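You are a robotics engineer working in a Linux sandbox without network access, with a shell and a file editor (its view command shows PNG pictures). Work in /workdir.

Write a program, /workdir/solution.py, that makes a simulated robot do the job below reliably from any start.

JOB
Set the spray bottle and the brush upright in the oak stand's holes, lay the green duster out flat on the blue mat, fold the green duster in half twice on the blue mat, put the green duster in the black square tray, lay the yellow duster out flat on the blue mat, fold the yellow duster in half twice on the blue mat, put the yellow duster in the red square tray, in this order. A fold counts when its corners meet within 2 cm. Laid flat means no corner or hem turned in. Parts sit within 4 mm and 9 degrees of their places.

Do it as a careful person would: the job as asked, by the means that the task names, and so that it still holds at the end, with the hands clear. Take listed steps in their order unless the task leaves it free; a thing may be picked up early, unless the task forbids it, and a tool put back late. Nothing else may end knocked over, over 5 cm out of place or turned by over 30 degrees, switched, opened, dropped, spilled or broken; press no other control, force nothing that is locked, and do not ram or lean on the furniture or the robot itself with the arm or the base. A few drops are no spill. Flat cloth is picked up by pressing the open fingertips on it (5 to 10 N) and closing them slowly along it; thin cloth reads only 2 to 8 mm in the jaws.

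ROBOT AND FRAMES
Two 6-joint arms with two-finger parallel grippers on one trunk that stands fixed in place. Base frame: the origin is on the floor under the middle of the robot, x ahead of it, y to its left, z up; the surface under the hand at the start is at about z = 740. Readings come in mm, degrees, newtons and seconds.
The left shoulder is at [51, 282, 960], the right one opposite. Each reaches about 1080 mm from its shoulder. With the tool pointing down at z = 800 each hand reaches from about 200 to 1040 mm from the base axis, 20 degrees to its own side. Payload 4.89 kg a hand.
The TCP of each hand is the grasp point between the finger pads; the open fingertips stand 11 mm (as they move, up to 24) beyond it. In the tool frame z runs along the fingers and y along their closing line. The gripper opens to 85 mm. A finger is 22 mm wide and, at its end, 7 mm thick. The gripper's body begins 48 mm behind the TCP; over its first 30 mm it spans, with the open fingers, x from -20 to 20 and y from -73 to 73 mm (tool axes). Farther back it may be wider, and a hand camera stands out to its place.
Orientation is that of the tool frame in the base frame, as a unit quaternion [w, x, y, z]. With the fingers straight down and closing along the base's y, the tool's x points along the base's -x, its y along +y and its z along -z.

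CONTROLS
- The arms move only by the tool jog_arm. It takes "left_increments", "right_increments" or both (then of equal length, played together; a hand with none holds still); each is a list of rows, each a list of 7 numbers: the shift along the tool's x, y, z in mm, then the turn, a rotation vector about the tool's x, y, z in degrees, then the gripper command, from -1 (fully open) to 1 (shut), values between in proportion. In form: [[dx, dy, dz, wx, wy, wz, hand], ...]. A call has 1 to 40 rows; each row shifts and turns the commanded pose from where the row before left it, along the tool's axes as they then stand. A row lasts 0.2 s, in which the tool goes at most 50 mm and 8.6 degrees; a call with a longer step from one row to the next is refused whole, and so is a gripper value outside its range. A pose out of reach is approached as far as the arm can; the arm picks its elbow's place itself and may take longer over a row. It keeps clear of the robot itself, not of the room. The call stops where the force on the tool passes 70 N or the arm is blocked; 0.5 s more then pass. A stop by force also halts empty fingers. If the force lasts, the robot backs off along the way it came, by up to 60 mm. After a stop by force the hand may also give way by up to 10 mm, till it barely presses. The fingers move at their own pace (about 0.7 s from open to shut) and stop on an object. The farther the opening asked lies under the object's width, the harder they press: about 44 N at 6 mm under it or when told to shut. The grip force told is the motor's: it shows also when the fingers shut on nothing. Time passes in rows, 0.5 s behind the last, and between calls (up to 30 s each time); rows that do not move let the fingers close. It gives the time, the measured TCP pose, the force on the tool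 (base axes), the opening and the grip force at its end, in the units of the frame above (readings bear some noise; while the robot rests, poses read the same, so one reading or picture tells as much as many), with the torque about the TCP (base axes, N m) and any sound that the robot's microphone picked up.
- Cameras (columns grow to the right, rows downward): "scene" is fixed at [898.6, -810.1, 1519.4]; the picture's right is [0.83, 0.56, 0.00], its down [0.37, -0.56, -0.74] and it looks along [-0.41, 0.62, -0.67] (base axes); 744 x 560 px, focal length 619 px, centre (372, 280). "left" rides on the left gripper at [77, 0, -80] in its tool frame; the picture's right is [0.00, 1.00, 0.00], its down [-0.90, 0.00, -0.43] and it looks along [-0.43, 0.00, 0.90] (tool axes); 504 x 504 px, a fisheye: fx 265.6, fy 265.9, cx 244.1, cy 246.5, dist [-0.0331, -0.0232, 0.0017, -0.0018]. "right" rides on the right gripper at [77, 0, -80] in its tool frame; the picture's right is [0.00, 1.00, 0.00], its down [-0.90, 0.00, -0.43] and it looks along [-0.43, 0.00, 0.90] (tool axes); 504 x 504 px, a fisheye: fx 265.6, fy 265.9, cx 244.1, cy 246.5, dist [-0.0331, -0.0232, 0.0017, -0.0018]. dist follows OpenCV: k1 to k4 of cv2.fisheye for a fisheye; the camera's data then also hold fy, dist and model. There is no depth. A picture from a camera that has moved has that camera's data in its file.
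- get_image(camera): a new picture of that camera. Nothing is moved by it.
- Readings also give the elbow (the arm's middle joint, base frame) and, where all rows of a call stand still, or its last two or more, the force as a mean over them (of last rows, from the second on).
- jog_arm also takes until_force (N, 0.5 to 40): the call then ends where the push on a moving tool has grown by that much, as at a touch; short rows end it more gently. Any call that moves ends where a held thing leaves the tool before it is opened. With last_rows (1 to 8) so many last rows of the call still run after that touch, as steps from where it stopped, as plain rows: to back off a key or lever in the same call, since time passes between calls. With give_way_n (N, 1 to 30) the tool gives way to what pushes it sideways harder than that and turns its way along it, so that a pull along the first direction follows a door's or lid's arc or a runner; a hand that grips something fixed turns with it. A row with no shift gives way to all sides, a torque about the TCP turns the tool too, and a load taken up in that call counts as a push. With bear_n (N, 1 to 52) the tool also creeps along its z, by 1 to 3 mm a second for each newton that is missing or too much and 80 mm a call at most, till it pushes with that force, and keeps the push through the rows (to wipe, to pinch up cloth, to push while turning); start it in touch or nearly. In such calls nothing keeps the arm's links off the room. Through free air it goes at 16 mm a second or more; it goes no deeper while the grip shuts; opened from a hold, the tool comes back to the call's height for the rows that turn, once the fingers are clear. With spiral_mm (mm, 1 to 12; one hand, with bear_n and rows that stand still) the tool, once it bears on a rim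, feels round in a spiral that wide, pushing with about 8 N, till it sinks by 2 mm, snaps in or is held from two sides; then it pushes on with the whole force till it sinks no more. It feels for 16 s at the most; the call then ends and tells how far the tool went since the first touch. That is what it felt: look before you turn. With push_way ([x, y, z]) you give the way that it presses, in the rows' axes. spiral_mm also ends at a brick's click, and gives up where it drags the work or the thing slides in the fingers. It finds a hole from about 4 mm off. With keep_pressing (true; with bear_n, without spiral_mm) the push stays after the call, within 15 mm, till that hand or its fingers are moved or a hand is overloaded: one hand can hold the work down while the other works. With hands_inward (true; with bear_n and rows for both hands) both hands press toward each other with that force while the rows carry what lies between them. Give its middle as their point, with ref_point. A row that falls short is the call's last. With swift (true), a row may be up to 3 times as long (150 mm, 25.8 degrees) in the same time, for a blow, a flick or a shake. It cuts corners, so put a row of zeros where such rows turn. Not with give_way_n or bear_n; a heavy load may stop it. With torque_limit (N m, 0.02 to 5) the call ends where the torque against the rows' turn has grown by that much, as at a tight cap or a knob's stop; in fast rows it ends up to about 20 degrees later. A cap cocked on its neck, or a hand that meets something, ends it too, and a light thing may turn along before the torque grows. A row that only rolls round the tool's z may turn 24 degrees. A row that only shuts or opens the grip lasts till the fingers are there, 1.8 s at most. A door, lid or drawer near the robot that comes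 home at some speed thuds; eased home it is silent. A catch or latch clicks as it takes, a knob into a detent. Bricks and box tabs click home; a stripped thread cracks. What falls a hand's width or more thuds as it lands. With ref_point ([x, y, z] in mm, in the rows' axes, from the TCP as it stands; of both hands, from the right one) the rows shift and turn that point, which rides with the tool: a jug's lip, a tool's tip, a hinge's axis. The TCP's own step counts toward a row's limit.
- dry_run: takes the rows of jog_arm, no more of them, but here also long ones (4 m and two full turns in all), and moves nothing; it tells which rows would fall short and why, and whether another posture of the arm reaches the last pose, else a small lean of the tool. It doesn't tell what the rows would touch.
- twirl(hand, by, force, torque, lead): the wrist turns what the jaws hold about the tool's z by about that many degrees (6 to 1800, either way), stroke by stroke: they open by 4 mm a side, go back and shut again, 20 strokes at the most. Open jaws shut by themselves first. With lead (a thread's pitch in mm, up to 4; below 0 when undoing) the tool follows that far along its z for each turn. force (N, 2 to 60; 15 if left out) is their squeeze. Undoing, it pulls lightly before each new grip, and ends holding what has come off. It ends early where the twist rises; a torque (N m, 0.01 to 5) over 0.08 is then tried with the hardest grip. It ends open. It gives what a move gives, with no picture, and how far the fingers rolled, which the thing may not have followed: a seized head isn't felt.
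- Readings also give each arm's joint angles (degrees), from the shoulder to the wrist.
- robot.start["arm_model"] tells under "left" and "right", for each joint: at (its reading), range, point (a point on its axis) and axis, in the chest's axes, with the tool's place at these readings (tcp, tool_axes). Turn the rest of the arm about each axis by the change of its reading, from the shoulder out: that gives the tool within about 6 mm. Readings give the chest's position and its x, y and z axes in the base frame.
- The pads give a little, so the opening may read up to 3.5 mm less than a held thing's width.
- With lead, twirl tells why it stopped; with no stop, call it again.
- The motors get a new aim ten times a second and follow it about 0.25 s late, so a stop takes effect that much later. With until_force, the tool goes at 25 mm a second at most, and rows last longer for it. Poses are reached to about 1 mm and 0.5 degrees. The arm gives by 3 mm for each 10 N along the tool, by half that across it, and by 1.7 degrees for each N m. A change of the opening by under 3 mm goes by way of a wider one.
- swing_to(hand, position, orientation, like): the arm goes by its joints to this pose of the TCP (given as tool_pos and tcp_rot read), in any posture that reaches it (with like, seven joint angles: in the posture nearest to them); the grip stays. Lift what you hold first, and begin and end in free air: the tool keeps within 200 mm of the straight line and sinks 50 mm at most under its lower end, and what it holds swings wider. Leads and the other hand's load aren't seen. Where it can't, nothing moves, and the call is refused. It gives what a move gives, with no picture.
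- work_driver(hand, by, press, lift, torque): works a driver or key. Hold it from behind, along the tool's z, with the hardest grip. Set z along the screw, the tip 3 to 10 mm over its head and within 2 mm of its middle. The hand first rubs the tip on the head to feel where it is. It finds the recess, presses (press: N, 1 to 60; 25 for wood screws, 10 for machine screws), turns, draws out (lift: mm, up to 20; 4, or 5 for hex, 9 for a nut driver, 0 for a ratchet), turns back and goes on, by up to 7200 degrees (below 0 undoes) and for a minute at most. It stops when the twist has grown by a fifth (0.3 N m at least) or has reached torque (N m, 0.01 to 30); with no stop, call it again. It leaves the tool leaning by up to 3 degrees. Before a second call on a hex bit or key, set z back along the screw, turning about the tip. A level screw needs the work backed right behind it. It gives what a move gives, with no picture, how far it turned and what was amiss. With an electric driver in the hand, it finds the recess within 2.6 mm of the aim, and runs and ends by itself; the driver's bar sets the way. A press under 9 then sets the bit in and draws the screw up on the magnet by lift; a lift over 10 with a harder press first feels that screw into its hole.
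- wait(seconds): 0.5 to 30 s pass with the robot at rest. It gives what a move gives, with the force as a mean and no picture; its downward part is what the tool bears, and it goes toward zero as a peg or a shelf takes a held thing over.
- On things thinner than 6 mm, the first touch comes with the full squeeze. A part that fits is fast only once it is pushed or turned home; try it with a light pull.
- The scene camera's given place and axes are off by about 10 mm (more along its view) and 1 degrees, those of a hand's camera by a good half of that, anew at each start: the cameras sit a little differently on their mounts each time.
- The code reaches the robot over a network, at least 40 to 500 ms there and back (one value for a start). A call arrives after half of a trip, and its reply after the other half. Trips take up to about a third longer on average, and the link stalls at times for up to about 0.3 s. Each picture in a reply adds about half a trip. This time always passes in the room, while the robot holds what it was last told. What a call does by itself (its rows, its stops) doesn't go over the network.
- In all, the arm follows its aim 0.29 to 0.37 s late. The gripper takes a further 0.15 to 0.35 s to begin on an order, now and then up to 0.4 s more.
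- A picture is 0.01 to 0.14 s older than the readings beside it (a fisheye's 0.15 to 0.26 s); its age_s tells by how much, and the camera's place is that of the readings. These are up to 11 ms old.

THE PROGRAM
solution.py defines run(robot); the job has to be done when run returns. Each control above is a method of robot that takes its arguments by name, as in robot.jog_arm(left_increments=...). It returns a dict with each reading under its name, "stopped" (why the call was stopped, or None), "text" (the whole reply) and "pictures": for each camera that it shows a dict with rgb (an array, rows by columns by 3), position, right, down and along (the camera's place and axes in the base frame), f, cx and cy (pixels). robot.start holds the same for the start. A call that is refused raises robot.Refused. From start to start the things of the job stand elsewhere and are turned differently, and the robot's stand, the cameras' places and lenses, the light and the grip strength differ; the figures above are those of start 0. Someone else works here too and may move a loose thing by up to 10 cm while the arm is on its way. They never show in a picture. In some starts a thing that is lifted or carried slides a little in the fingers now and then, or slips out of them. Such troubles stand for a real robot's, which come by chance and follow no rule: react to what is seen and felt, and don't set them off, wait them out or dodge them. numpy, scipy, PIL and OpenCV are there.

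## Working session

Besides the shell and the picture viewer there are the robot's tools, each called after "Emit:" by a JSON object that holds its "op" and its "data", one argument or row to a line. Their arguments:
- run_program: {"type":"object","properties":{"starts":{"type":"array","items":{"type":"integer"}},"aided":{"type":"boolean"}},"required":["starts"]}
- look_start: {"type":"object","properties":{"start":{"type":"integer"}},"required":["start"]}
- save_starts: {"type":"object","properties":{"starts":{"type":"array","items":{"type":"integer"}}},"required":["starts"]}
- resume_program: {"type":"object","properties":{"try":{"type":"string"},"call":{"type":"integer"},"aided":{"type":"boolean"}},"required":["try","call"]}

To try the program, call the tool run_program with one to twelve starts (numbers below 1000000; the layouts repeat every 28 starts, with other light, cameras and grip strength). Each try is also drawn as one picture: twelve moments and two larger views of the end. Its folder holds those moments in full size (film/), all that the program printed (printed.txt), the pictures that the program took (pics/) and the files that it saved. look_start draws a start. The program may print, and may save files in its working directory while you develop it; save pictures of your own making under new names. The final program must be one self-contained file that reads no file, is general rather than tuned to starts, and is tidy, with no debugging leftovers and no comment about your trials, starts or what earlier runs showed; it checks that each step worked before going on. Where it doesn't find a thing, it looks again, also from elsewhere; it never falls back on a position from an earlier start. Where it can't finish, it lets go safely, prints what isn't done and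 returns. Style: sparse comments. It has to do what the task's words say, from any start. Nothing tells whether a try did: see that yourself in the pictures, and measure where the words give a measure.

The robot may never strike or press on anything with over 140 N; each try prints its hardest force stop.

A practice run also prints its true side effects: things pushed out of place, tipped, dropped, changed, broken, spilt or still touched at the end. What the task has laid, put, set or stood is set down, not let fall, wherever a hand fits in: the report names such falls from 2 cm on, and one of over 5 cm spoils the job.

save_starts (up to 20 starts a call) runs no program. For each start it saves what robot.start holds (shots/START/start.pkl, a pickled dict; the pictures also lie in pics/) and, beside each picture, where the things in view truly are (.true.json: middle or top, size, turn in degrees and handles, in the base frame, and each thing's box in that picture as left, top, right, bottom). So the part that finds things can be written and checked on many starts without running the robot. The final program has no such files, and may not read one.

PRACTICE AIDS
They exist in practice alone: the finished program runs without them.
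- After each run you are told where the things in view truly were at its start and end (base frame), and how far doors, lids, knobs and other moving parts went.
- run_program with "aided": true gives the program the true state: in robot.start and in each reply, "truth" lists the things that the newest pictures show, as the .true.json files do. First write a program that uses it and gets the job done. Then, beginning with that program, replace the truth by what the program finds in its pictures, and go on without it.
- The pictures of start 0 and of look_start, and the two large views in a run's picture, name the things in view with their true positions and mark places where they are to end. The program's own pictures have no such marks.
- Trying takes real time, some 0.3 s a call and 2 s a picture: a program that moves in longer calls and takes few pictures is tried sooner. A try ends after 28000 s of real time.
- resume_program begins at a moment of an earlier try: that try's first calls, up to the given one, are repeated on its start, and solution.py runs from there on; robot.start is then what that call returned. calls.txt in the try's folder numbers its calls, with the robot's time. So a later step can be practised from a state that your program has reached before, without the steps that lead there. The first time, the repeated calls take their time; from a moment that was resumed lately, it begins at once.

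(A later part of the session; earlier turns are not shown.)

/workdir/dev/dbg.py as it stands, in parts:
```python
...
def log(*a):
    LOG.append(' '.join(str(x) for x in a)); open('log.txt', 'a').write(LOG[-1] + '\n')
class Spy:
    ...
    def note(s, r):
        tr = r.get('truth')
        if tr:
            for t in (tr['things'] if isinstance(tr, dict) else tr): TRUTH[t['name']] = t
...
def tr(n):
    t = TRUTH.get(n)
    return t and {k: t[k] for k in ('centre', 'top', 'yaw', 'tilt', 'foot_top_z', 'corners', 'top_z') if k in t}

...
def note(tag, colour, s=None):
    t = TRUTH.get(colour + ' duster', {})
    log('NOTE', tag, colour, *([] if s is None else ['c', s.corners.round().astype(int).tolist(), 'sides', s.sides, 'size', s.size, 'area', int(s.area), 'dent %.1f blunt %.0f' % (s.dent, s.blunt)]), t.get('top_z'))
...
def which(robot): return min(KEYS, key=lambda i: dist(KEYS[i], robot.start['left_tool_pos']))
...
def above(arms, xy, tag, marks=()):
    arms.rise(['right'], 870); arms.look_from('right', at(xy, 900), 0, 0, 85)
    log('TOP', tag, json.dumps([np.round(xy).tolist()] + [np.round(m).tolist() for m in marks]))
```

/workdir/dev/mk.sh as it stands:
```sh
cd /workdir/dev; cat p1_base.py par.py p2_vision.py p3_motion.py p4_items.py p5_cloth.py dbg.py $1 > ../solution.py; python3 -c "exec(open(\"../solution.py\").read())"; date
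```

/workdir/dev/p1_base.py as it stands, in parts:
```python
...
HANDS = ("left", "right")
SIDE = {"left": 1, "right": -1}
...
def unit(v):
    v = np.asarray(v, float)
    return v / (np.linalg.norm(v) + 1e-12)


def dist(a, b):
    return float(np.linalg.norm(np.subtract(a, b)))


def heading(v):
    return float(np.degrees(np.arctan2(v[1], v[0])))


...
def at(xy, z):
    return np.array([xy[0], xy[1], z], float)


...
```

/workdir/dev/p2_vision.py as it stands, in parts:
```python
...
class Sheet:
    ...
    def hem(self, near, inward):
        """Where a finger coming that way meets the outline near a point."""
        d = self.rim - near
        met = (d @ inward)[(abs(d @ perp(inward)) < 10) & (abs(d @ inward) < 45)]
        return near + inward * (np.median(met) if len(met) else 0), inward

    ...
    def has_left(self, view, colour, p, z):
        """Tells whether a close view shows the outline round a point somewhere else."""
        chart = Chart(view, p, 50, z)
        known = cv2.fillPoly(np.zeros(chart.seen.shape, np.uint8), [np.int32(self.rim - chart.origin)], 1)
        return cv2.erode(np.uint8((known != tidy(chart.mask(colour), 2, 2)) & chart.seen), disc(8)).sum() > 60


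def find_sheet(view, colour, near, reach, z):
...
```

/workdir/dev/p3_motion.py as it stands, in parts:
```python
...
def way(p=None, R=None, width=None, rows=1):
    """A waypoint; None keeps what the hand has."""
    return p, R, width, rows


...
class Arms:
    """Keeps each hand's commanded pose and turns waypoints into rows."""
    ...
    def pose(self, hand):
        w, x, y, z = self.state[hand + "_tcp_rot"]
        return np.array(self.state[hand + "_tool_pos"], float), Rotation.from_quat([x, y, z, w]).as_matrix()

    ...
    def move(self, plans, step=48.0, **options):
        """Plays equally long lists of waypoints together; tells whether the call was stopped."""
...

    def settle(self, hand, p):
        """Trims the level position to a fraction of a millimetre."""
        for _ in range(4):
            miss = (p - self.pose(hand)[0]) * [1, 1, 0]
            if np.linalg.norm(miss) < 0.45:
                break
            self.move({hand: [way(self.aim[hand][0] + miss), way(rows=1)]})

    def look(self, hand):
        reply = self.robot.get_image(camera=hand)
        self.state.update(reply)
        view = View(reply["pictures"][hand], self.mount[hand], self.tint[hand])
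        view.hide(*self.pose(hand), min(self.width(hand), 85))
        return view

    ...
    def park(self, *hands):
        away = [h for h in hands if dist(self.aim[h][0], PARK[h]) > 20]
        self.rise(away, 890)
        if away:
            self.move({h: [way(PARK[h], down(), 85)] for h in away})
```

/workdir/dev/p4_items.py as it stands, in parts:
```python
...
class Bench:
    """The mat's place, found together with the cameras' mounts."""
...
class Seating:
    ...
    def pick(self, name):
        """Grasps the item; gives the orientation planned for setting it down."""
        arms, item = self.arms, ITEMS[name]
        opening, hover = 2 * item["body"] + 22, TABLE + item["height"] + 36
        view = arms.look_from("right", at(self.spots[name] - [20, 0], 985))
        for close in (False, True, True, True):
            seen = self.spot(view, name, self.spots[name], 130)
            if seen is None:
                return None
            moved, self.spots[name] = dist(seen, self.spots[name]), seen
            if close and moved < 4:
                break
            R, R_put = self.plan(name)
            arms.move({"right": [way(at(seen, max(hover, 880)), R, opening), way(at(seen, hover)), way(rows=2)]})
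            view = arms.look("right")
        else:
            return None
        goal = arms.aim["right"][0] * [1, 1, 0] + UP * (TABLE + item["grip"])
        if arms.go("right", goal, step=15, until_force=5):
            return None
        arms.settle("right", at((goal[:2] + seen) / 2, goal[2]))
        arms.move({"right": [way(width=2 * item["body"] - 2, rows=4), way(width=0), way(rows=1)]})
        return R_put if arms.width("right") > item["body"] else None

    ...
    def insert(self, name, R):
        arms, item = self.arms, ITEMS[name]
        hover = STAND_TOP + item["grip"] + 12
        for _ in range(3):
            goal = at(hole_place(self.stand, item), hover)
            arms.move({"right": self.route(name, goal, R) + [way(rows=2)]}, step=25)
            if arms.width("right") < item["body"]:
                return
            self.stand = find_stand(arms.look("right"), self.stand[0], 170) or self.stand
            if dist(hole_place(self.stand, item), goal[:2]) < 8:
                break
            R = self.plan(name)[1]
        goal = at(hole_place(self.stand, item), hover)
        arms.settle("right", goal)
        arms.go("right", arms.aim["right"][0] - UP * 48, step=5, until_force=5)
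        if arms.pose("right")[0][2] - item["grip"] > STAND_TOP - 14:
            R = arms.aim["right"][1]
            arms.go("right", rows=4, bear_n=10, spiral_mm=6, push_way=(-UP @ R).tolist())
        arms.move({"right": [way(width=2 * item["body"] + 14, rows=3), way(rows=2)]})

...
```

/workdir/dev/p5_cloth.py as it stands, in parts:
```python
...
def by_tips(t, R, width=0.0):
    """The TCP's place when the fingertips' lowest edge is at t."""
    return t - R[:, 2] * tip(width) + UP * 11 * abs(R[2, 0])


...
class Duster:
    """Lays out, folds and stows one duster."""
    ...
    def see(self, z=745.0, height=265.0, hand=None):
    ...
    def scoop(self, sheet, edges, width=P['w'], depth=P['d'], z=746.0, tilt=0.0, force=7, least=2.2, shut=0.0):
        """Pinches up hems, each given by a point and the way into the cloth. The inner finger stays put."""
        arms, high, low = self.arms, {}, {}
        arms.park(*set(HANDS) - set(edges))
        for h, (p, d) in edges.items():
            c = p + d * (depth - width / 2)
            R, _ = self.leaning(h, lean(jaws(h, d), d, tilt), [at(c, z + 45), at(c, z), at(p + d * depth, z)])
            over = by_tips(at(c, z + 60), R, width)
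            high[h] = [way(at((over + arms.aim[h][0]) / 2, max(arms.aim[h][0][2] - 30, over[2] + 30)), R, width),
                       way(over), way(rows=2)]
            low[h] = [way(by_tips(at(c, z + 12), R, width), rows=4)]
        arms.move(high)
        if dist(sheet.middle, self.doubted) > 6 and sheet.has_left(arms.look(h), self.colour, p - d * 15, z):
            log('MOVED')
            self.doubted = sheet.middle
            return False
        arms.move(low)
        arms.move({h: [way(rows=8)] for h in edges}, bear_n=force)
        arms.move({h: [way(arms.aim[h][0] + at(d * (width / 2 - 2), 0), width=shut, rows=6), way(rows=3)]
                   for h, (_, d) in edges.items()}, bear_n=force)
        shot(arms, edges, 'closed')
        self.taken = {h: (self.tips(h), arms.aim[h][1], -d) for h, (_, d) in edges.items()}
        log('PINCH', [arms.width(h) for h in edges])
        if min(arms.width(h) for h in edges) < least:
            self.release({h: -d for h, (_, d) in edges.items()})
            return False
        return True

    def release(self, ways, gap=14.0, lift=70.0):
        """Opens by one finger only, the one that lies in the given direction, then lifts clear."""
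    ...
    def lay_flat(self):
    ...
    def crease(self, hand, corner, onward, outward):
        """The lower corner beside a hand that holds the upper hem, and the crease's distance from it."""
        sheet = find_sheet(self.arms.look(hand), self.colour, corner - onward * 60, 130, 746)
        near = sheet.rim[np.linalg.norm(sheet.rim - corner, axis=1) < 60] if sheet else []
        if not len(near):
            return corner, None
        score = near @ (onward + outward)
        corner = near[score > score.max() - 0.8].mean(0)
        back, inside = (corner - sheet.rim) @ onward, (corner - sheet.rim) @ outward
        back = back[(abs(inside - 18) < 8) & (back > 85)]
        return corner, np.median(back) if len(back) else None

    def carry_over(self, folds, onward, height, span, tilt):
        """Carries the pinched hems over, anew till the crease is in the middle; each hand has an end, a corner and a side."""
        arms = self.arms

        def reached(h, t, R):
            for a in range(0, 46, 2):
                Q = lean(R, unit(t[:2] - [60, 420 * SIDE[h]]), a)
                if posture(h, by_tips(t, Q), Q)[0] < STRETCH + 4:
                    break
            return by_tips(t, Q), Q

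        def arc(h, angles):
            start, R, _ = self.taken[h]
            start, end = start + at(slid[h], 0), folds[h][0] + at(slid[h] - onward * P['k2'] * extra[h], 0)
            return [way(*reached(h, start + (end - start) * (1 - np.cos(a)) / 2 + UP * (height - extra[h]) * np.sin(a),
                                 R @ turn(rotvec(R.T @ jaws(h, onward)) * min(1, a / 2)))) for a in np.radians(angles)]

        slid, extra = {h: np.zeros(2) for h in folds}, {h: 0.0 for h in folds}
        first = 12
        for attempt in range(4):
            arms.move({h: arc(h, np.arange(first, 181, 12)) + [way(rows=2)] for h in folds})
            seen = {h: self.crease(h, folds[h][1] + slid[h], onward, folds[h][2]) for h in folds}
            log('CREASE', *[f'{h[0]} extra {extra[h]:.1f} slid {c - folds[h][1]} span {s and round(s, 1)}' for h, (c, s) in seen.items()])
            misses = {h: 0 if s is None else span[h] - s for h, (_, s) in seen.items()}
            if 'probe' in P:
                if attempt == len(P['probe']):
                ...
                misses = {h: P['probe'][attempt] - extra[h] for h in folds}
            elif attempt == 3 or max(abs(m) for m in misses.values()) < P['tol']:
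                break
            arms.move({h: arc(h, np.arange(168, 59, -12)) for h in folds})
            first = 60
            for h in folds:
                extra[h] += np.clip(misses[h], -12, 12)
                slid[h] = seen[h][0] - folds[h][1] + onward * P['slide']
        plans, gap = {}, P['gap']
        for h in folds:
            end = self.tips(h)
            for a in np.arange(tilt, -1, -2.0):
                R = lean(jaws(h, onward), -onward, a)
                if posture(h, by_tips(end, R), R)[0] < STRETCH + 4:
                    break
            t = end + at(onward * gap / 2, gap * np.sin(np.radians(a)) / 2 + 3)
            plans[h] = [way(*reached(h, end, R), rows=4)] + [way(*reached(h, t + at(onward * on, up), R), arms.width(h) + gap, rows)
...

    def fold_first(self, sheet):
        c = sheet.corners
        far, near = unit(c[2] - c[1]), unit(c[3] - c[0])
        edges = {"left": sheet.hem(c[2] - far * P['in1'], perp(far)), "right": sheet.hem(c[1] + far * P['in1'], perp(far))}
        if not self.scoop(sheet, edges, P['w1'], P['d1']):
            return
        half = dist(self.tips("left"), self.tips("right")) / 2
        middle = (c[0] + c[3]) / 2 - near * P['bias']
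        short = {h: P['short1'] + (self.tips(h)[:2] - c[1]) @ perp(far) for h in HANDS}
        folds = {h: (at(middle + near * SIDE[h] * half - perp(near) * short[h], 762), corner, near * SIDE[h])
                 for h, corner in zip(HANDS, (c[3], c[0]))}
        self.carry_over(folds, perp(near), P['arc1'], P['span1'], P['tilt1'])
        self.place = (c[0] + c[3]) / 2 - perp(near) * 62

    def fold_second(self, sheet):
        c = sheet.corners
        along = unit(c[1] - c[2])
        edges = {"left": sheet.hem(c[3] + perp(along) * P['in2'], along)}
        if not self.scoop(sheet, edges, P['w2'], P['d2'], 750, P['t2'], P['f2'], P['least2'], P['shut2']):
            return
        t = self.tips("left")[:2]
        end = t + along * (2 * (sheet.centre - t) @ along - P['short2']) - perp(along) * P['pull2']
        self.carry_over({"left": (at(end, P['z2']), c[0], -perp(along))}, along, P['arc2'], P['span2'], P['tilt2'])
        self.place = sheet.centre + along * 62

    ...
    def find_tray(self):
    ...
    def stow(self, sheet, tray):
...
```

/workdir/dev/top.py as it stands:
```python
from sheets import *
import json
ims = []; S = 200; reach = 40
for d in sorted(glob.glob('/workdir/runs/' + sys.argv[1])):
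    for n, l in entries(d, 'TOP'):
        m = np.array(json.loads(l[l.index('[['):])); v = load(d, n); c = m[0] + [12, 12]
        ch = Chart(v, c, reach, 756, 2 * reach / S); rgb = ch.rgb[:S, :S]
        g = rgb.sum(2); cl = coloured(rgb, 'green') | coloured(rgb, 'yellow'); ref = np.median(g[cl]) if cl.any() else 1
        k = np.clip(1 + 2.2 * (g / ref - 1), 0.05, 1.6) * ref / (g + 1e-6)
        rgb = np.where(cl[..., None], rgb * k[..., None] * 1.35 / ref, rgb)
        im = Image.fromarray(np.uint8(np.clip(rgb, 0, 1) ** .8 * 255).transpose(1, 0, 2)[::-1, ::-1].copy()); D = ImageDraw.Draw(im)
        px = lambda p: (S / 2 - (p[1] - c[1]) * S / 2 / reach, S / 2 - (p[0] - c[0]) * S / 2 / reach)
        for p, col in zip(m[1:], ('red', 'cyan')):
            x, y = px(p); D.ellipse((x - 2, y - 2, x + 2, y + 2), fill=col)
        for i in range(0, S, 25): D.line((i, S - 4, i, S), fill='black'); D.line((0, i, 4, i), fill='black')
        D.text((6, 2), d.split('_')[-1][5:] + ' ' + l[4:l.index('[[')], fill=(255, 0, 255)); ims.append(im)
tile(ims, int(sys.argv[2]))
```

```bash
cd /workdir/dev; python3 - <<'E'
s=open('p3_motion.py').read()
a=s.index("    def settle("); b=s.index("    def look(self")
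s=s[:a]+'''    def settle(self, goals):
        """Trims the hands' level positions to a fraction of a millimetre."""
        for _ in range(4):
            misses = {h: at(p[:2] - self.pose(h)[0][:2], 0) for h, p in goals.items()}
            plans = {h: [way(self.aim[h][0] + m), way()] for h, m in misses.items() if np.linalg.norm(m) > 0.45}
            if not plans:
                break
            self.move(plans)

'''+s[b:]
open('p3_motion.py','w').write(s)
s=open('p4_items.py').read()
s=s.replace('arms.settle("right", at((goal[:2] + seen) / 2, goal[2]))','arms.settle({"right": (goal[:2] + seen) / 2})').replace('arms.settle("right", goal)','arms.settle({"right": goal})')
open('p4_items.py','w').write(s)
s=open('p5_cloth.py').read()
old=s[s.index("            low[h] = [way(by_tips(at(c, z + 12)"):s.index("        arms.move({h: [way(rows=8)] for h in edges}, bear_n=force)")]
new='''            low[h] = by_tips(at(c, z + 12), R, width)
        arms.move(high)
        for h, (p, d) in edges.items():
            view = arms.look(h)
            if dist(sheet.middle, self.doubted) > 6 and sheet.has_left(view, self.colour, p - d * 15, z):
                log('MOVED')
                self.doubted = sheet.middle
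                return False
            close = find_sheet(view, self.colour, p, 110, z)
            shift = np.clip((close.hem(p, d)[0] - sheet.hem(p, d)[0]) @ d, -5, 5) if close else 0
            log('HEM', h, round(shift, 1))
            low[h] += at(d * shift, 0)
        arms.move({h: [way(p, rows=4), way()] for h, p in low.items()})
        arms.settle(low)
'''
s=s.replace(old,new)
a=s.index("    def stroke("); b=s.index("    def fold_first(") if False else None
E
grep -n "def stroke" p5_cloth.py; python3 - <<'E'
s=open('/workdir/dev/p5_cloth.py').read()
old=s[s.index("            low[h] = [way(by_tips(at(c, z + 12)"):s.index("        arms.move({h: [way(rows=8)] for h in edges}, bear_n=force)")]
new='''            low[h] = by_tips(at(c, z + 12), R, width)
        arms.move(high)
        for h, (p, d) in edges.items():
            view = arms.look(h)
            if dist(sheet.middle, self.doubted) > 6 and sheet.has_left(view, self.colour, p - d * 15, z):
                log('MOVED')
                self.doubted = sheet.middle
                return False
            close = find_sheet(view, self.colour, p, 110, z)
            shift = np.clip((close.hem(p, d)[0] - sheet.hem(p, d)[0]) @ d, -5, 5) if close else 0
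            log('HEM', h, round(shift, 1))
            low[h] += at(d * shift, 0)
        arms.move({h: [way(p, rows=4), way()] for h, p in low.items()})
        arms.settle(low)
'''
s=s.replace(old,new)
old=s[s.index("        slid, extra = {h"):s.index("        plans, gap = {}, P['gap']")]
new='''        slid, extra, first = {h: np.zeros(2) for h in folds}, {h: 0.0 for h in folds}, 12
        for attempt in range(5):
            arms.move({h: arc(h, np.arange(first, 181, 12)) + [way(rows=2)] for h in folds})
            corners, misses = {}, {}
            for h, (_, corner, outward) in folds.items():
                corners[h], length = self.crease(h, corner + slid[h], onward, outward)
                misses[h] = span[h] - length
            log('CREASE', *[f'{h[0]} e{extra[h]:.1f} {(corners[h] - folds[h][1]).round()} {misses[h]:.1f}' for h in folds])
            worst = max(abs(m) for m in misses.values())
            if worst < P['tol'] + attempt / 2:
                break
            if worst > P['worst'] or attempt == 4:
                arms.move({h: arc(h, np.arange(168, 0, -12)) + arc(h, [4]) for h in folds})
                self.release({h: -onward for h in folds})
                return
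            arms.move({h: arc(h, np.arange(168, 59, -12)) for h in folds})
            first = 60
            for h in folds:
                extra[h] += misses[h] * gain
                slid[h] = corners[h] - folds[h][1]
'''
s=s.replace(old,new)
s=s.replace("def carry_over(self, folds, onward, height, span, tilt):","def carry_over(self, folds, onward, height, span, gain, tilt):")
s=s.replace("P['span1'], P['tilt1']","P['span1'], P['gain1'], P['tilt1']").replace("P['span2'], P['tilt2']","P['span2'], P['gain2'], P['tilt2']")
s=s.replace("            return corner, None\n","            return corner, np.inf\n").replace("np.median(back) if len(back) else None","np.median(back) if len(back) else np.inf")
s=s.replace("short = {h: P['short1'] + (","short = {h: P['short1'] + SIDE[h] * P['skew1'] + (")
open('/workdir/dev/p5_cloth.py','w').write(s)
E
cat > par.py <<'E'

P = dict(w=36, d=26, w1=30, d1=19.5, in1=30, short1=23, skew1=2, bias=6, arc1=103, tilt1=30, gap=30, span1=dict(left=130, right=129), gain1=1.0,
         in2=55, w2=38, d2=27, t2=10, f2=9, least2=4, shut2=0, short2=6, pull2=0, z2=770, arc2=96, tilt2=25, span2=dict(left=139), gain2=0.65,
         k2=1.5, tol=2.0, worst=12, w3=60, d3=45, t3=0, f3=7, back3=8, gap3=32, lean3=0, press3=4,
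         lay3=((115, 876), (110, 836), (60, 795), (25, 768), (0, 759)))

E
cat > m_cloth.py <<'E'
VAR = {23: dict(d2=31, w2=42), 6: dict(d2=31, w2=42), 19: dict(d2=31, w2=42)}
COLS = (('green', 'black'), ('yellow', 'red'))
def run(robot):
    P.update(VAR.get(which(robot), {})); log('PAR', P)
    arms = Arms(Spy(robot))
    bench = Bench(arms)
    for colour, tray in COLS:
        try:
            d = Duster(arms, bench, colour, tray)
            for _ in range(4):
                s = s0 = d.lay_flat()
                d.fold_first(s)
                s = s1 = d.see(750, 240); note('fold1', colour, s)
                if s.area < 45000: break
            for _ in range(4):
                d.fold_second(s)
                s = d.see(750, 240); note('fold2', colour, s)
                if s.area < 25000: break
            t = d.find_tray()
            s = d.see(758, 195, 'right'); note('fold2', colour, s)
            above(arms, s1.corners[0], 'mat', [s0.corners[0], s1.corners[0]])
            d.stow(s, t)
            s = d.see(760, 195, 'right'); note('stow', colour, s); log('tray', t, tr('duster tray ' + tray))
            above(arms, s.corners[0], 'tray')
        except (Unfinished, Blocked) as e:
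            print('FAIL', e); log('FAIL', e); break
    arms.park(*HANDS)
E
cat > cl.sh <<'E'
for d in /workdir/runs/$1; do echo "== ${d##*_start}"; grep -hE "^(CREASE|NOTE|PINCH|HEM|MOVED|BLOCKED|FAIL)" $d/log.txt | sed -E 's/NOTE sheet (.).* area ([0-9]+)[0-9]{3} .*/\1\2/; s/ c \[\[.*sides//; s/size.*area ([0-9]+)[0-9]{2}/A\1/; s/dent.*//; s/CREASE //; s/HEM (.)[a-z]* /h/; s/PINCH /p/; s/NOTE //; s/ (green|yellow)//; s/\.([] ])/\1/g; s/([0-9]{3})\.[0-9]/\1/g; s/  +/ /g; s/\[ /[/g; s/ \]/]/g; s/, /,/' | grep -vE "${2:-^h}" | tr '\n' '|' | sed -E 's/\|(stow [^|]*)\|/ \1\n/g'; done
E
sed -n '/def fold_first/,/def fold_second/p' p5_cloth.py; sh mk.sh m_cloth.py
```

```text
    def fold_first(self, sheet):
        c = sheet.corners
        far, near = unit(c[2] - c[1]), unit(c[3] - c[0])
        edges = {"left": sheet.hem(c[2] - far * P['in1'], perp(far)), "right": sheet.hem(c[1] + far * P['in1'], perp(far))}
        if not self.scoop(sheet, edges, P['w1'], P['d1']):
            return
        half = dist(self.tips("left"), self.tips("right")) / 2
        middle = (c[0] + c[3]) / 2 - near * P['bias']
        short = {h: P['short1'] + SIDE[h] * P['skew1'] + (self.tips(h)[:2] - c[1]) @ perp(far) for h in HANDS}
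        folds = {h: (at(middle + near * SIDE[h] * half - perp(near) * short[h], 762), corner, near * SIDE[h])
                 for h, corner in zip(HANDS, (c[3], c[0]))}
        self.carry_over(folds, perp(near), P['arc1'], P['span1'], P['gain1'], P['tilt1'])
        self.place = (c[0] + c[3]) / 2 - perp(near) * 62

    def fold_second(self, sheet):
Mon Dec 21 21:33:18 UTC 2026Traceback (most recent call last):
  File "<stdin>", line 35, in <module>
ValueError: substring not found
```

```bash
cd /workdir/dev; sed -i 's/short1=23/short1=18/' par.py; grep -n "settle" p*.py; sh mk.sh m_cloth.py
```

```text
p3_motion.py:72:    def settle(self, goals):
p4_items.py:131:        arms.settle({"right": (goal[:2] + seen) / 2})
p4_items.py:165:        arms.settle({"right": goal})
p5_cloth.py:92:        arms.settle(low)
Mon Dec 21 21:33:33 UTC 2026
```

Emit:
{"op": "run_program", "data": {
  "starts": [23,6,19,7,10,16],
  "aided": true
}}

```text
start 23: the program ran to its end; ended at 461 s after 224 calls; force stops 0; side effects: none; picture: runs/024_start23/film.png
truly, at the start (base frame, mm): oak stand middle [743.0, -518.0, 756.0], turned 179.0 degrees; spray bottle middle [854.0, -437.0, 790.0], turned -143.0 degrees; dusting brush middle [701.0, -449.0, 780.0], turned -20.0 degrees; green duster middle [734.0, 358.0, 751.0]; blue mat top [835.0, -5.0, 742.0], turned -90.0 degrees; duster tray black top [723.0, -304.0, 744.0], turned -84.0 degrees; yellow duster middle [1023.0, 313.0, 753.0]; duster tray red top [965.0, -291.0, 744.0], turned -83.0 degrees; square tray middle [723.0, -304.0, 750.0], turned -84.0 degrees; square tray middle [965.0, -291.0, 750.0], turned -83.0 degrees
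truly, at the end (base frame, mm): oak stand middle [743.0, -518.0, 756.0], turned 179.0 degrees; spray bottle middle [854.0, -437.0, 790.0], turned -143.0 degrees; dusting brush middle [701.0, -449.0, 780.0], turned -20.0 degrees; green duster middle [724.0, -308.0, 757.0]; blue mat top [835.0, -5.0, 742.0], turned -90.0 degrees; duster tray black top [723.0, -304.0, 744.0], turned -84.0 degrees; yellow duster middle [970.0, -295.0, 760.0]; duster tray red top [965.0, -291.0, 744.0], turned -83.0 degrees

start 6: the program ran to its end; ended at 540 s after 287 calls; force stops 0; side effects: none; picture: runs/024_start6/film.png
truly, at the start (base frame, mm): oak stand middle [776.0, -469.0, 756.0], turned 163.0 degrees; spray bottle middle [504.0, -462.0, 790.0], turned 164.0 degrees; dusting brush middle [564.0, -474.0, 780.0], turned -70.0 degrees; green duster middle [582.0, 394.0, 751.0]; blue mat top [685.0, 45.0, 742.0], turned -90.0 degrees; duster tray black top [573.0, -279.0, 744.0], turned -89.0 degrees; yellow duster middle [832.0, 382.0, 753.0]; duster tray red top [779.0, -281.0, 744.0], turned -81.0 degrees; square tray middle [573.0, -279.0, 750.0], turned -89.0 degrees; square tray middle [779.0, -281.0, 750.0], turned -81.0 degrees
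truly, at the end (base frame, mm): oak stand middle [776.0, -469.0, 756.0], turned 163.0 degrees; spray bottle middle [504.0, -462.0, 790.0], turned 164.0 degrees; dusting brush middle [564.0, -474.0, 780.0], turned -70.0 degrees; green duster middle [574.0, -282.0, 758.0]; blue mat top [685.0, 45.0, 742.0], turned -90.0 degrees; duster tray black top [573.0, -279.0, 744.0], turned -89.0 degrees; yellow duster middle [782.0, -279.0, 759.0]; duster tray red top [779.0, -281.0, 744.0], turned -81.0 degrees; square tray middle [573.0, -279.0, 750.0], turned -89.0 degrees

start 19: the program ran to its end; ended at 797 s after 405 calls; force stops 0; side effects: none; picture: runs/024_start19/film.png
truly, at the start (base frame, mm): oak stand middle [754.0, -482.0, 756.0], turned -30.0 degrees; spray bottle middle [534.0, -422.0, 790.0], turned 38.0 degrees; dusting brush middle [641.0, -522.0, 780.0], turned -132.0 degrees; green duster middle [520.0, 391.0, 751.0]; blue mat top [635.0, -5.0, 742.0], turned -90.0 degrees; duster tray black top [540.0, -290.0, 744.0], turned -91.0 degrees; yellow duster middle [814.0, 320.0, 753.0]; duster tray red top [812.0, -287.0, 744.0], turned -70.0 degrees; square tray middle [540.0, -290.0, 750.0], turned -91.0 degrees; square tray middle [812.0, -287.0, 750.0], turned -70.0 degrees
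truly, at the end (base frame, mm): oak stand middle [754.0, -482.0, 756.0], turned -30.0 degrees; spray bottle middle [534.0, -422.0, 790.0], turned 38.0 degrees; dusting brush middle [641.0, -522.0, 780.0], turned -132.0 degrees; green duster middle [546.0, -292.0, 761.0]; blue mat top [635.0, -5.0, 742.0], turned -90.0 degrees; duster tray black top [540.0, -289.0, 744.0], turned -91.0 degrees; yellow duster middle [807.0, -299.0, 764.0]; duster tray red top [812.0, -287.0, 744.0], turned -70.0 degrees; square tray middle [540.0, -289.0, 750.0], turned -91.0 degrees

start 7: the program ran to its end; ended at 430 s after 205 calls; force stops 0; side effects: none; picture: runs/024_start7/film.png
truly, at the start (base frame, mm): oak stand middle [687.0, -396.0, 756.0], turned 169.0 degrees; spray bottle middle [885.0, -476.0, 790.0], turned 158.0 degrees; dusting brush middle [790.0, -460.0, 780.0], turned -69.0 degrees; green duster middle [675.0, 397.0, 751.0]; blue mat top [785.0, 45.0, 742.0], turned -90.0 degrees; duster tray black top [692.0, -232.0, 744.0], turned -88.0 degrees; yellow duster middle [906.0, 411.0, 753.0]; duster tray red top [913.0, -264.0, 744.0], turned -79.0 degrees; square tray middle [692.0, -232.0, 750.0], turned -88.0 degrees; square tray middle [913.0, -264.0, 750.0], turned -79.0 degrees
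truly, at the end (base frame, mm): oak stand middle [687.0, -396.0, 756.0], turned 169.0 degrees; spray bottle middle [885.0, -476.0, 790.0], turned 158.0 degrees; dusting brush middle [790.0, -460.0, 780.0], turned -69.0 degrees; green duster middle [693.0, -241.0, 761.0]; blue mat top [785.0, 45.0, 742.0], turned -90.0 degrees; duster tray black top [692.0, -232.0, 744.0], turned -88.0 degrees; yellow duster middle [911.0, -262.0, 758.0]; duster tray red top [913.0, -262.0, 744.0], turned -79.0 degrees

start 10: the program ran to its end; ended at 423 s after 220 calls; force stops 0; side effects: none; picture: runs/024_start10/film.png
truly, at the start (base frame, mm): oak stand middle [687.0, -433.0, 756.0], turned -69.0 degrees; spray bottle middle [936.0, -482.0, 790.0], turned -53.0 degrees; dusting brush middle [867.0, -495.0, 780.0], turned 107.0 degrees; green duster middle [659.0, 361.0, 751.0]; blue mat top [785.0, 45.0, 742.0], turned -90.0 degrees; duster tray black top [654.0, -237.0, 744.0], turned -93.0 degrees; yellow duster middle [937.0, 402.0, 753.0]; duster tray red top [863.0, -284.0, 744.0], turned -78.0 degrees; square tray middle [654.0, -237.0, 750.0], turned -93.0 degrees; square tray middle [863.0, -284.0, 750.0], turned -78.0 degrees
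truly, at the end (base frame, mm): oak stand middle [687.0, -433.0, 756.0], turned -69.0 degrees; spray bottle middle [936.0, -482.0, 790.0], turned -53.0 degrees; dusting brush middle [867.0, -495.0, 780.0], turned 107.0 degrees; green duster middle [652.0, -240.0, 757.0]; blue mat top [785.0, 45.0, 742.0], turned -90.0 degrees; duster tray black top [654.0, -237.0, 744.0], turned -93.0 degrees; yellow duster middle [862.0, -285.0, 759.0]; duster tray red top [863.0, -284.0, 744.0], turned -78.0 degrees

start 16: the program ran to its end; ended at 515 s after 220 calls; force stops 0; side effects: none; picture: runs/024_start16/film.png
truly, at the start (base frame, mm): oak stand middle [777.0, -433.0, 756.0], turned -39.0 degrees; spray bottle middle [510.0, -463.0, 790.0], turned 140.0 degrees; dusting brush middle [622.0, -493.0, 780.0], turned 128.0 degrees; green duster middle [568.0, 398.0, 751.0]; blue mat top [685.0, 45.0, 742.0], turned -90.0 degrees; duster tray black top [575.0, -248.0, 744.0], turned -81.0 degrees; yellow duster middle [864.0, 416.0, 753.0]; duster tray red top [803.0, -265.0, 744.0], turned -83.0 degrees; square tray middle [803.0, -265.0, 750.0], turned -83.0 degrees; square tray middle [575.0, -248.0, 750.0], turned -81.0 degrees
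truly, at the end (base frame, mm): oak stand middle [777.0, -433.0, 756.0], turned -39.0 degrees; spray bottle middle [510.0, -463.0, 790.0], turned 140.0 degrees; dusting brush middle [622.0, -493.0, 780.0], turned 128.0 degrees; green duster middle [576.0, -246.0, 759.0]; blue mat top [685.0, 45.0, 742.0], turned -90.0 degrees; duster tray black top [575.0, -248.0, 744.0], turned -81.0 degrees; yellow duster middle [805.0, -265.0, 762.0]; duster tray red top [803.0, -265.0, 744.0], turned -83.0 degrees; square tray middle [575.0, -248.0, 750.0], turned -81.0 degrees
```

```bash
cd /workdir/dev; sh cl.sh '024*'; python3 top.py '024*' 8
```

```text
== 10
g49|p[4.4,6.6]|g66|p[5.9,3.1]|l e0.0 [9 -2] 2.1 r e0.0 [1 1] -3.7|l e2.1 [7 -2] 2.6 r e-3.7 [2 1] -2.7|l e4.7 [6 -2] 2.7 r e-6.4 [1 1] -2.8|fold1 [121 268 126 257] A331 |p[7.1]|l e0.0 [2 -0] -8.0|l e-5.2 [2 1] 0.0|fold2 [126 143 132 139] A187 |fold2 [124 137 129 135] A177 |p[13.3] stow [128 135 126 138] A175 
y45|p[6.7]|y62|p[3.3,4.0]|y65|p[5.5,2.8]|l e0.0 [3 -1] 3.3 r e0.0 [4 -1] -0.5|l e3.3 [3 -1] 1.6 r e-0.5 [4 -1] -0.5|fold1 [127 267 128 258] A329 |p[10.6]|l e0.0 [-0 2] 5.5|l e3.6 [-0 2] -8.4|l e-1.9 [-1 3] 4.5|l e1.0 [-0 2] 1.9|fold2 [132 138 132 137] A186 |fold2 [129 133 129 134] A176 |p[12.2] stow [127 132 121 125] A168 
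== 16
g48|p[4.5,4.3]|g65|p[6.7,6.3]|l e0.0 [8 -1] 4.7 r e0.0 [3 1] -2.7|l e4.7 [4 -2] 1.2 r e-2.7 [2 1] -2.7|l e5.9 [5 -2] 1.7 r e-5.4 [3 1] -2.6|fold1 [126 267 123 257] A327 |p[6.7]|l e0.0 [1 3] 7.7|l e5.0 [1 2] -6.7|l e0.6 [0 2] 1.8|fold2 [130 136 136 136] A183 |fold2 [127 133 134 132] A173 |p[13.0] stow [125 139 122 127] A169 
y45|p[7.2]|y63|p[6.4,7.7]|y64|p[5.5,3.1]|l e0.0 [3 -0] 6.2 r e0.0 [1 2] -1.8|l e6.2 [4 -1] 1.3 r e-1.8 [-0 2] -1.8|fold1 [120 269 121 259] A331 |p[7.1]|l e0.0 [-0 3] 4.8|l e3.1 [-1 3] 3.8|l e5.6 [0 2] 0.8|fold2 [133 132 133 129] A179 |fold2 [130 129 131 126] A169 |p[12.6] stow [128 130 127 114] A163 
== 19
g48|p[6.9,6.1]|g65|p[4.0,4.6]|l e0.0 [2 -5] 0.5 r e0.0 [5 -2] -3.6|l e0.5 [3 -4] 1.8 r e-3.6 [4 -2] -4.0|l e2.3 [4 -5] 1.2 r e-7.6 [4 -1] -4.6|l e3.5 [5 -5] 0.1 r e-12.1 [1 -2] -4.1|l e3.6 [9 -6] 6.1 r e-16.3 [-1 -3] 2.0|fold1 [250 251 251 255] A639 |g65|p[5.1,4.6]|l e0.0 [3 -2] 2.8 r e0.0 [2 1] 1.4|l e2.8 [3 -2] -0.3 r e1.4 [2 1] -0.4|fold1 [127 266 128 256] A327 |p[7.2]|l e0.0 [0 3] -1.2|fold2 [132 140 130 137] A186 |fold2 [131 138 127 133] A176 |p[12.5] stow [136 135 124 128] A174 
y45|MOVED|y45|p[4.6,4.0]|y62|p[6.3,6.3]|y65|p[4.8,4.2]|l e0.0 [13 -4] 5.6 r e0.0 [-2 2] -8.1|l e5.6 [15 -4] 6.2 r e-8.1 [-7 2] -7.3|l e11.8 [20 -6] 10.8 r e-15.4 [-15 2] -8.3|l e22.5 [26 -11] 21.7 r e-23.7 [-30 3] 0.8|fold1 [250 250 249 254] A635 |y65|p[4.4,5.3]|l e0.0 [7 -3] 12.4 r e0.0 [-7 2] -7.5|fold1 [250 249 246 254] A630 |y65|p[3.3,3.7]|l e0.0 [8 -4] 12.7 r e0.0 [-10 2] -8.2|fold1 [251 247 246 255] A630 |y64|p[5.2,5.9]|l e0.0 [3 -4] 12.2 r e0.0 [-10 1] -8.1|fold1 [251 246 248 255] A629 |p[7.5]|l e0.0 [-2 -4] 2.4|l e1.6 [-2 -5] 2.5|l e3.2 [-2 -4] 2.9|fold2 [253 140 250 127] A363 |p[8.5]|l e0.0 [3 29] -inf|fold2 [207 139 225 37.9] A273 |p[7.7]|l e0.0 [0 0] -inf|fold2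 [235 137 236 7.4] A268 |p[6.5]|l e0.0 [0 0] -inf|fold2 [147 139 228 115] A248 |fold2 [138 134 220 115] A231 |p[13.8] stow [159 140 186 119] A232 
== 23
g48|p[7.4,6.0]|g66|p[6.7,5.7]|l e0.0 [10 -3] 1.3 r e0.0 [6 3] 0.2|fold1 [121 263 127 256] A323 |p[7.6]|l e0.0 [1 3] 3.7|l e2.4 [0 2] -5.7|l e-1.3 [0 4] 3.7|l e1.1 [0 3] -4.9|l e-2.0 [1 3] 2.9|fold2 [130 140 131 138] A184 |fold2 [127 135 127 134] A173 |p[14.1] stow [131 132 125 137] A174 
y45|p[5.6]|y62|p[8.1,7.1]|y64|p[5.2,5.6]|l e0.0 [5 -0] 6.0 r e0.0 [7 1] 4.5|l e6.0 [3 -0] 1.5 r e4.5 [10 1] 0.5|fold1 [116 268 124 259] A331 |p[7.2]|l e0.0 [-10 12] 9.7|l e6.3 [-9 9] -2.8|l e4.4 [-9 10] 1.7|fold2 [129 130 134 128] A180 |fold2 [127 126 130 123] A168 |p[12.8] stow [125 124 129 114] A165 
== 6
g49|p[5.6,5.6]|g65|p[5.2,3.8]|l e0.0 [4 -3] 1.4 r e0.0 [6 -2] -2.5|l e1.4 [10 -2] 0.3 r e-2.5 [5 -1] -2.5|l e1.7 [7 -3] 4.3 r e-5.0 [4 -1] -2.5|l e6.0 [8 -3] 2.4 r e-7.6 [4 -1] -2.5|fold1 [124 267 126 256] A331 |p[8.0]|l e0.0 [0 3] 5.3|l e3.4 [1 2] -7.5|l e-1.5 [1 3] 0.8|fold2 [131 141 135 136] A185 |fold2 [129 135 132 133] A174 |p[13.6] stow [130 132 126 130] A169 
y45|MOVED|y45|p[5.6,7.9]|y56|p[5.7,5.8]|y65|p[4.8,4.9]|l e0.0 [6 -6] 2.0 r e0.0 [2 -1] -6.0|l e2.0 [9 -6] 5.7 r e-6.0 [-3 0] -6.2|l e7.7 [12 -7] 8.2 r e-12.2 [-5 -1] -4.2|l e15.9 [16 -9] 6.7 r e-16.4 [-11 -2] -4.2|l e22.5 [21 -11] 9.6 r e-20.6 [-20 -1] -3.4|fold1 [249 252 251 255] A637 |y65|p[4.8,4.9]|l e0.0 [5 -5] 10.1 r e0.0 [4 -4] 0.2|l e10.1 [5 -7] 2.2 r e0.2 [-5 -4] -6.7|l e12.3 [13 -10] 2.8 r e-6.5 [-9 -5] -3.0|fold1 [126 271 127 256] A334 |p[8.5]|l e0.0 [1 3] -4.7|l e-3.1 [1 3] -4.4|l e-5.9 [1 3] -1.0|fold2 [126 142 129 135] A186 |fold2 [124 134 127 131] A176 |p[12.7] stow [119 123 123 119] A156 
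== 7
g49|p[6.2,5.7]|g65|p[4.9,4.9]|l e0.0 [8 -2] 2.9 r e0.0 [7 -1] 2.1|l e2.9 [6 -2] -0.0 r e2.1 [4 0] -5.4|l e2.9 [5 -3] 1.4 r e-3.4 [4 -0] -0.9|fold1 [119 264 123 263] A328 |p[7.8]|l e0.0 [-4 9] 4.6|l e3.0 [-3 8] -1.5|fold2 [132 132 133 131] A178 |fold2 [129 129 130 126] A167 |p[11.0] stow [131 132 124 124] A168 
y45|p[7.2]|y62|p[4.6,6.1]|y64|p[4.8,6.3]|l e0.0 [4 0] 10.4 r e0.0 [-2 7] 3.2|l e10.4 [4 0] 3.3 r e3.2 [-3 7] 0.7|l e13.6 [4 -0] 2.9 r e3.8 [-4 8] 0.0|fold1 [124 267 127 256] A325 |p[6.5]|l e0.0 [3 4] 6.5|l e4.2 [2 3] 1.0|fold2 [131 133 134 137] A182 |fold2 [128 129 132 133] A172 |p[12.8] stow [125 127 123 134] A164 
```

View /workdir/v/m.png

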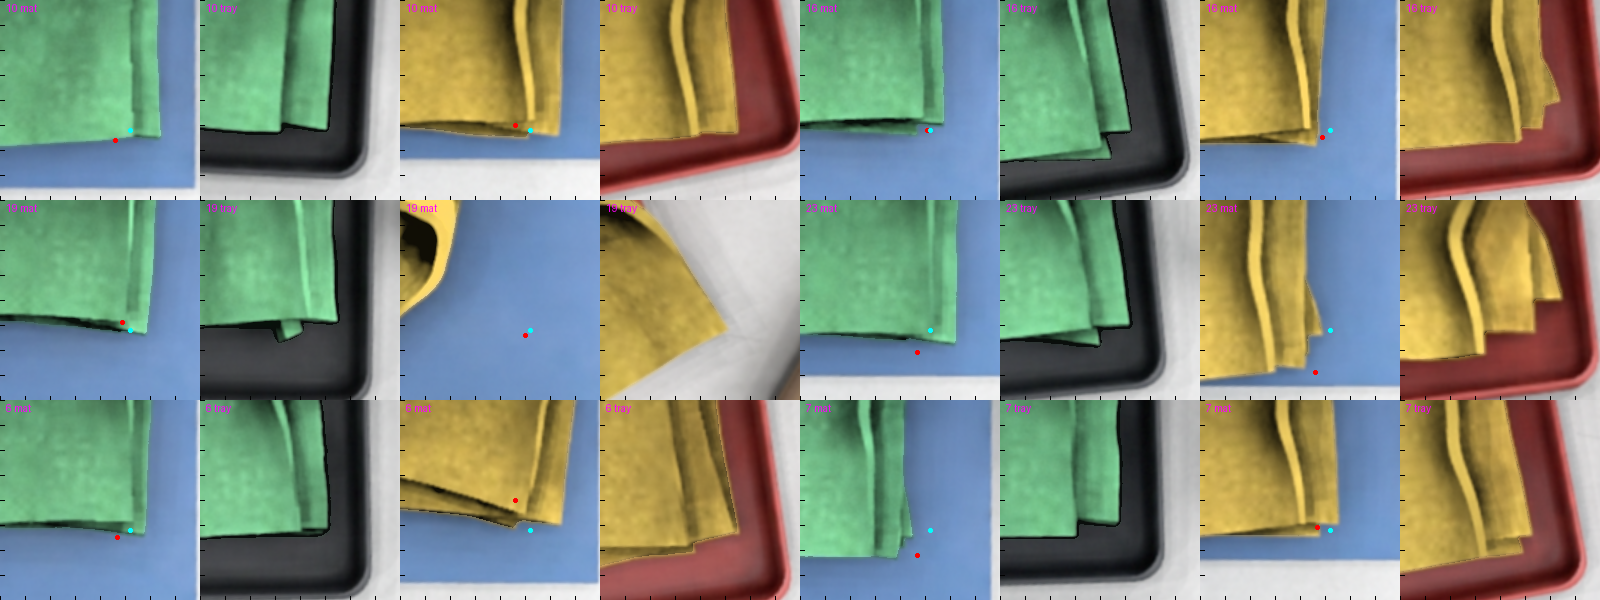

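```bash
cd /workdir/dev; python3 - <<'E'
from sheets import *
np.set_printoptions(precision=1,suppress=True)
for d in sorted(glob.glob('/workdir/runs/024*')+glob.glob('/workdir/runs/023*')):
    new=False
    for l in open(d+'/log.txt'):
        if l.startswith('NOTE sheet'): col=l.split()[2]; c=np.array(eval(re.search(r' c (\[\[.*?\]\])', l).group(1))); new=True
        if l.startswith('CREASE') and new and ' r e' in l:
            new=False; u=unit(c[3]-c[0]); sh=((c[1]+c[2])/2-(c[0]+c[3])/2)@u
            m=re.findall(r'\[(.*?)\] (?:span )?(\S+)',l)
            if 'None' in l: continue
            a,b=float(m[0][1]),float(m[1][1]); 
            if '023' in d: a,b=130-a,129-b
            print(d[-11:],col[0],f'shear {sh:5.1f} yaw {heading(u)-90:5.1f} faryaw {heading(c[2]-c[1])-90:5.1f} diff {a-b:5.1f} mean {(a+b)/2:5.1f} turn {float(m[0][0].split()[0])-float(m[1][0].split()[0]):5.1f}')
E
```

```text
023_start13 g shear  -3.5 yaw  -0.2 faryaw  -0.4 diff   5.8 mean   1.0 turn  -4.0
023_start13 y shear  -5.5 yaw  -0.4 faryaw  -0.2 diff   0.8 mean   1.5 turn  -1.0
023_start23 g shear  -2.5 yaw   0.2 faryaw  -0.2 diff   2.7 mean   1.2 turn   3.5
023_start23 y shear  -3.0 yaw   0.4 faryaw   0.7 diff  -8.8 mean   7.5 turn  -2.0
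024_start10 g shear  -0.6 yaw  -1.1 faryaw  -1.1 diff   5.8 mean  -0.8 turn   8.0
024_start10 y shear  -6.6 yaw  -1.8 faryaw  -2.3 diff   3.8 mean   1.4 turn  -1.0
024_start16 g shear  -2.6 yaw  -0.9 faryaw  -1.6 diff   7.4 mean   1.0 turn   5.0
024_start16 y shear  -4.5 yaw  -0.7 faryaw  -1.4 diff   8.0 mean   2.2 turn   2.0
024_start19 g shear  -0.7 yaw  -3.1 faryaw  -2.9 diff   4.1 mean  -1.6 turn  -3.0
024_start19 g shear  -3.3 yaw  -2.9 faryaw  -2.7 diff   1.4 mean   2.1 turn   1.0
024_start19 y shear   7.9 yaw  -2.9 faryaw  -2.0 diff  13.7 mean  -1.2 turn  15.0
024_start19 y shear   9.0 yaw  -5.3 faryaw  -5.2 diff  19.9 mean   2.5 turn  14.0
024_start19 y shear  10.8 yaw  -6.0 faryaw  -5.2 diff  20.9 mean   2.2 turn  18.0
024_start19 y shear  10.7 yaw  -7.1 faryaw  -6.2 diff  20.3 mean   2.0 turn  13.0
024_start23 g shear  -0.2 yaw  -2.9 faryaw  -3.1 diff   1.1 mean   0.8 turn   4.0
024_start23 y shear  -5.0 yaw   0.0 faryaw  -0.7 diff   1.5 mean   5.2 turn  -2.0
/024_start6 g shear  -1.6 yaw  -1.8 faryaw  -2.0 diff   3.9 mean  -0.6 turn  -2.0
/024_start6 y shear   3.7 yaw  -2.8 faryaw  -2.5 diff   8.0 mean  -2.0 turn   4.0
/024_start6 y shear   4.1 yaw  -5.3 faryaw  -5.8 diff   9.9 mean   5.1 turn   1.0
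/024_start7 g shear  -3.0 yaw  -0.4 faryaw  -0.4 diff   0.8 mean   2.5 turn   1.0
/024_start7 y shear  -6.1 yaw  -1.8 faryaw  -2.3 diff   7.2 mean   6.8 turn   6.0
```

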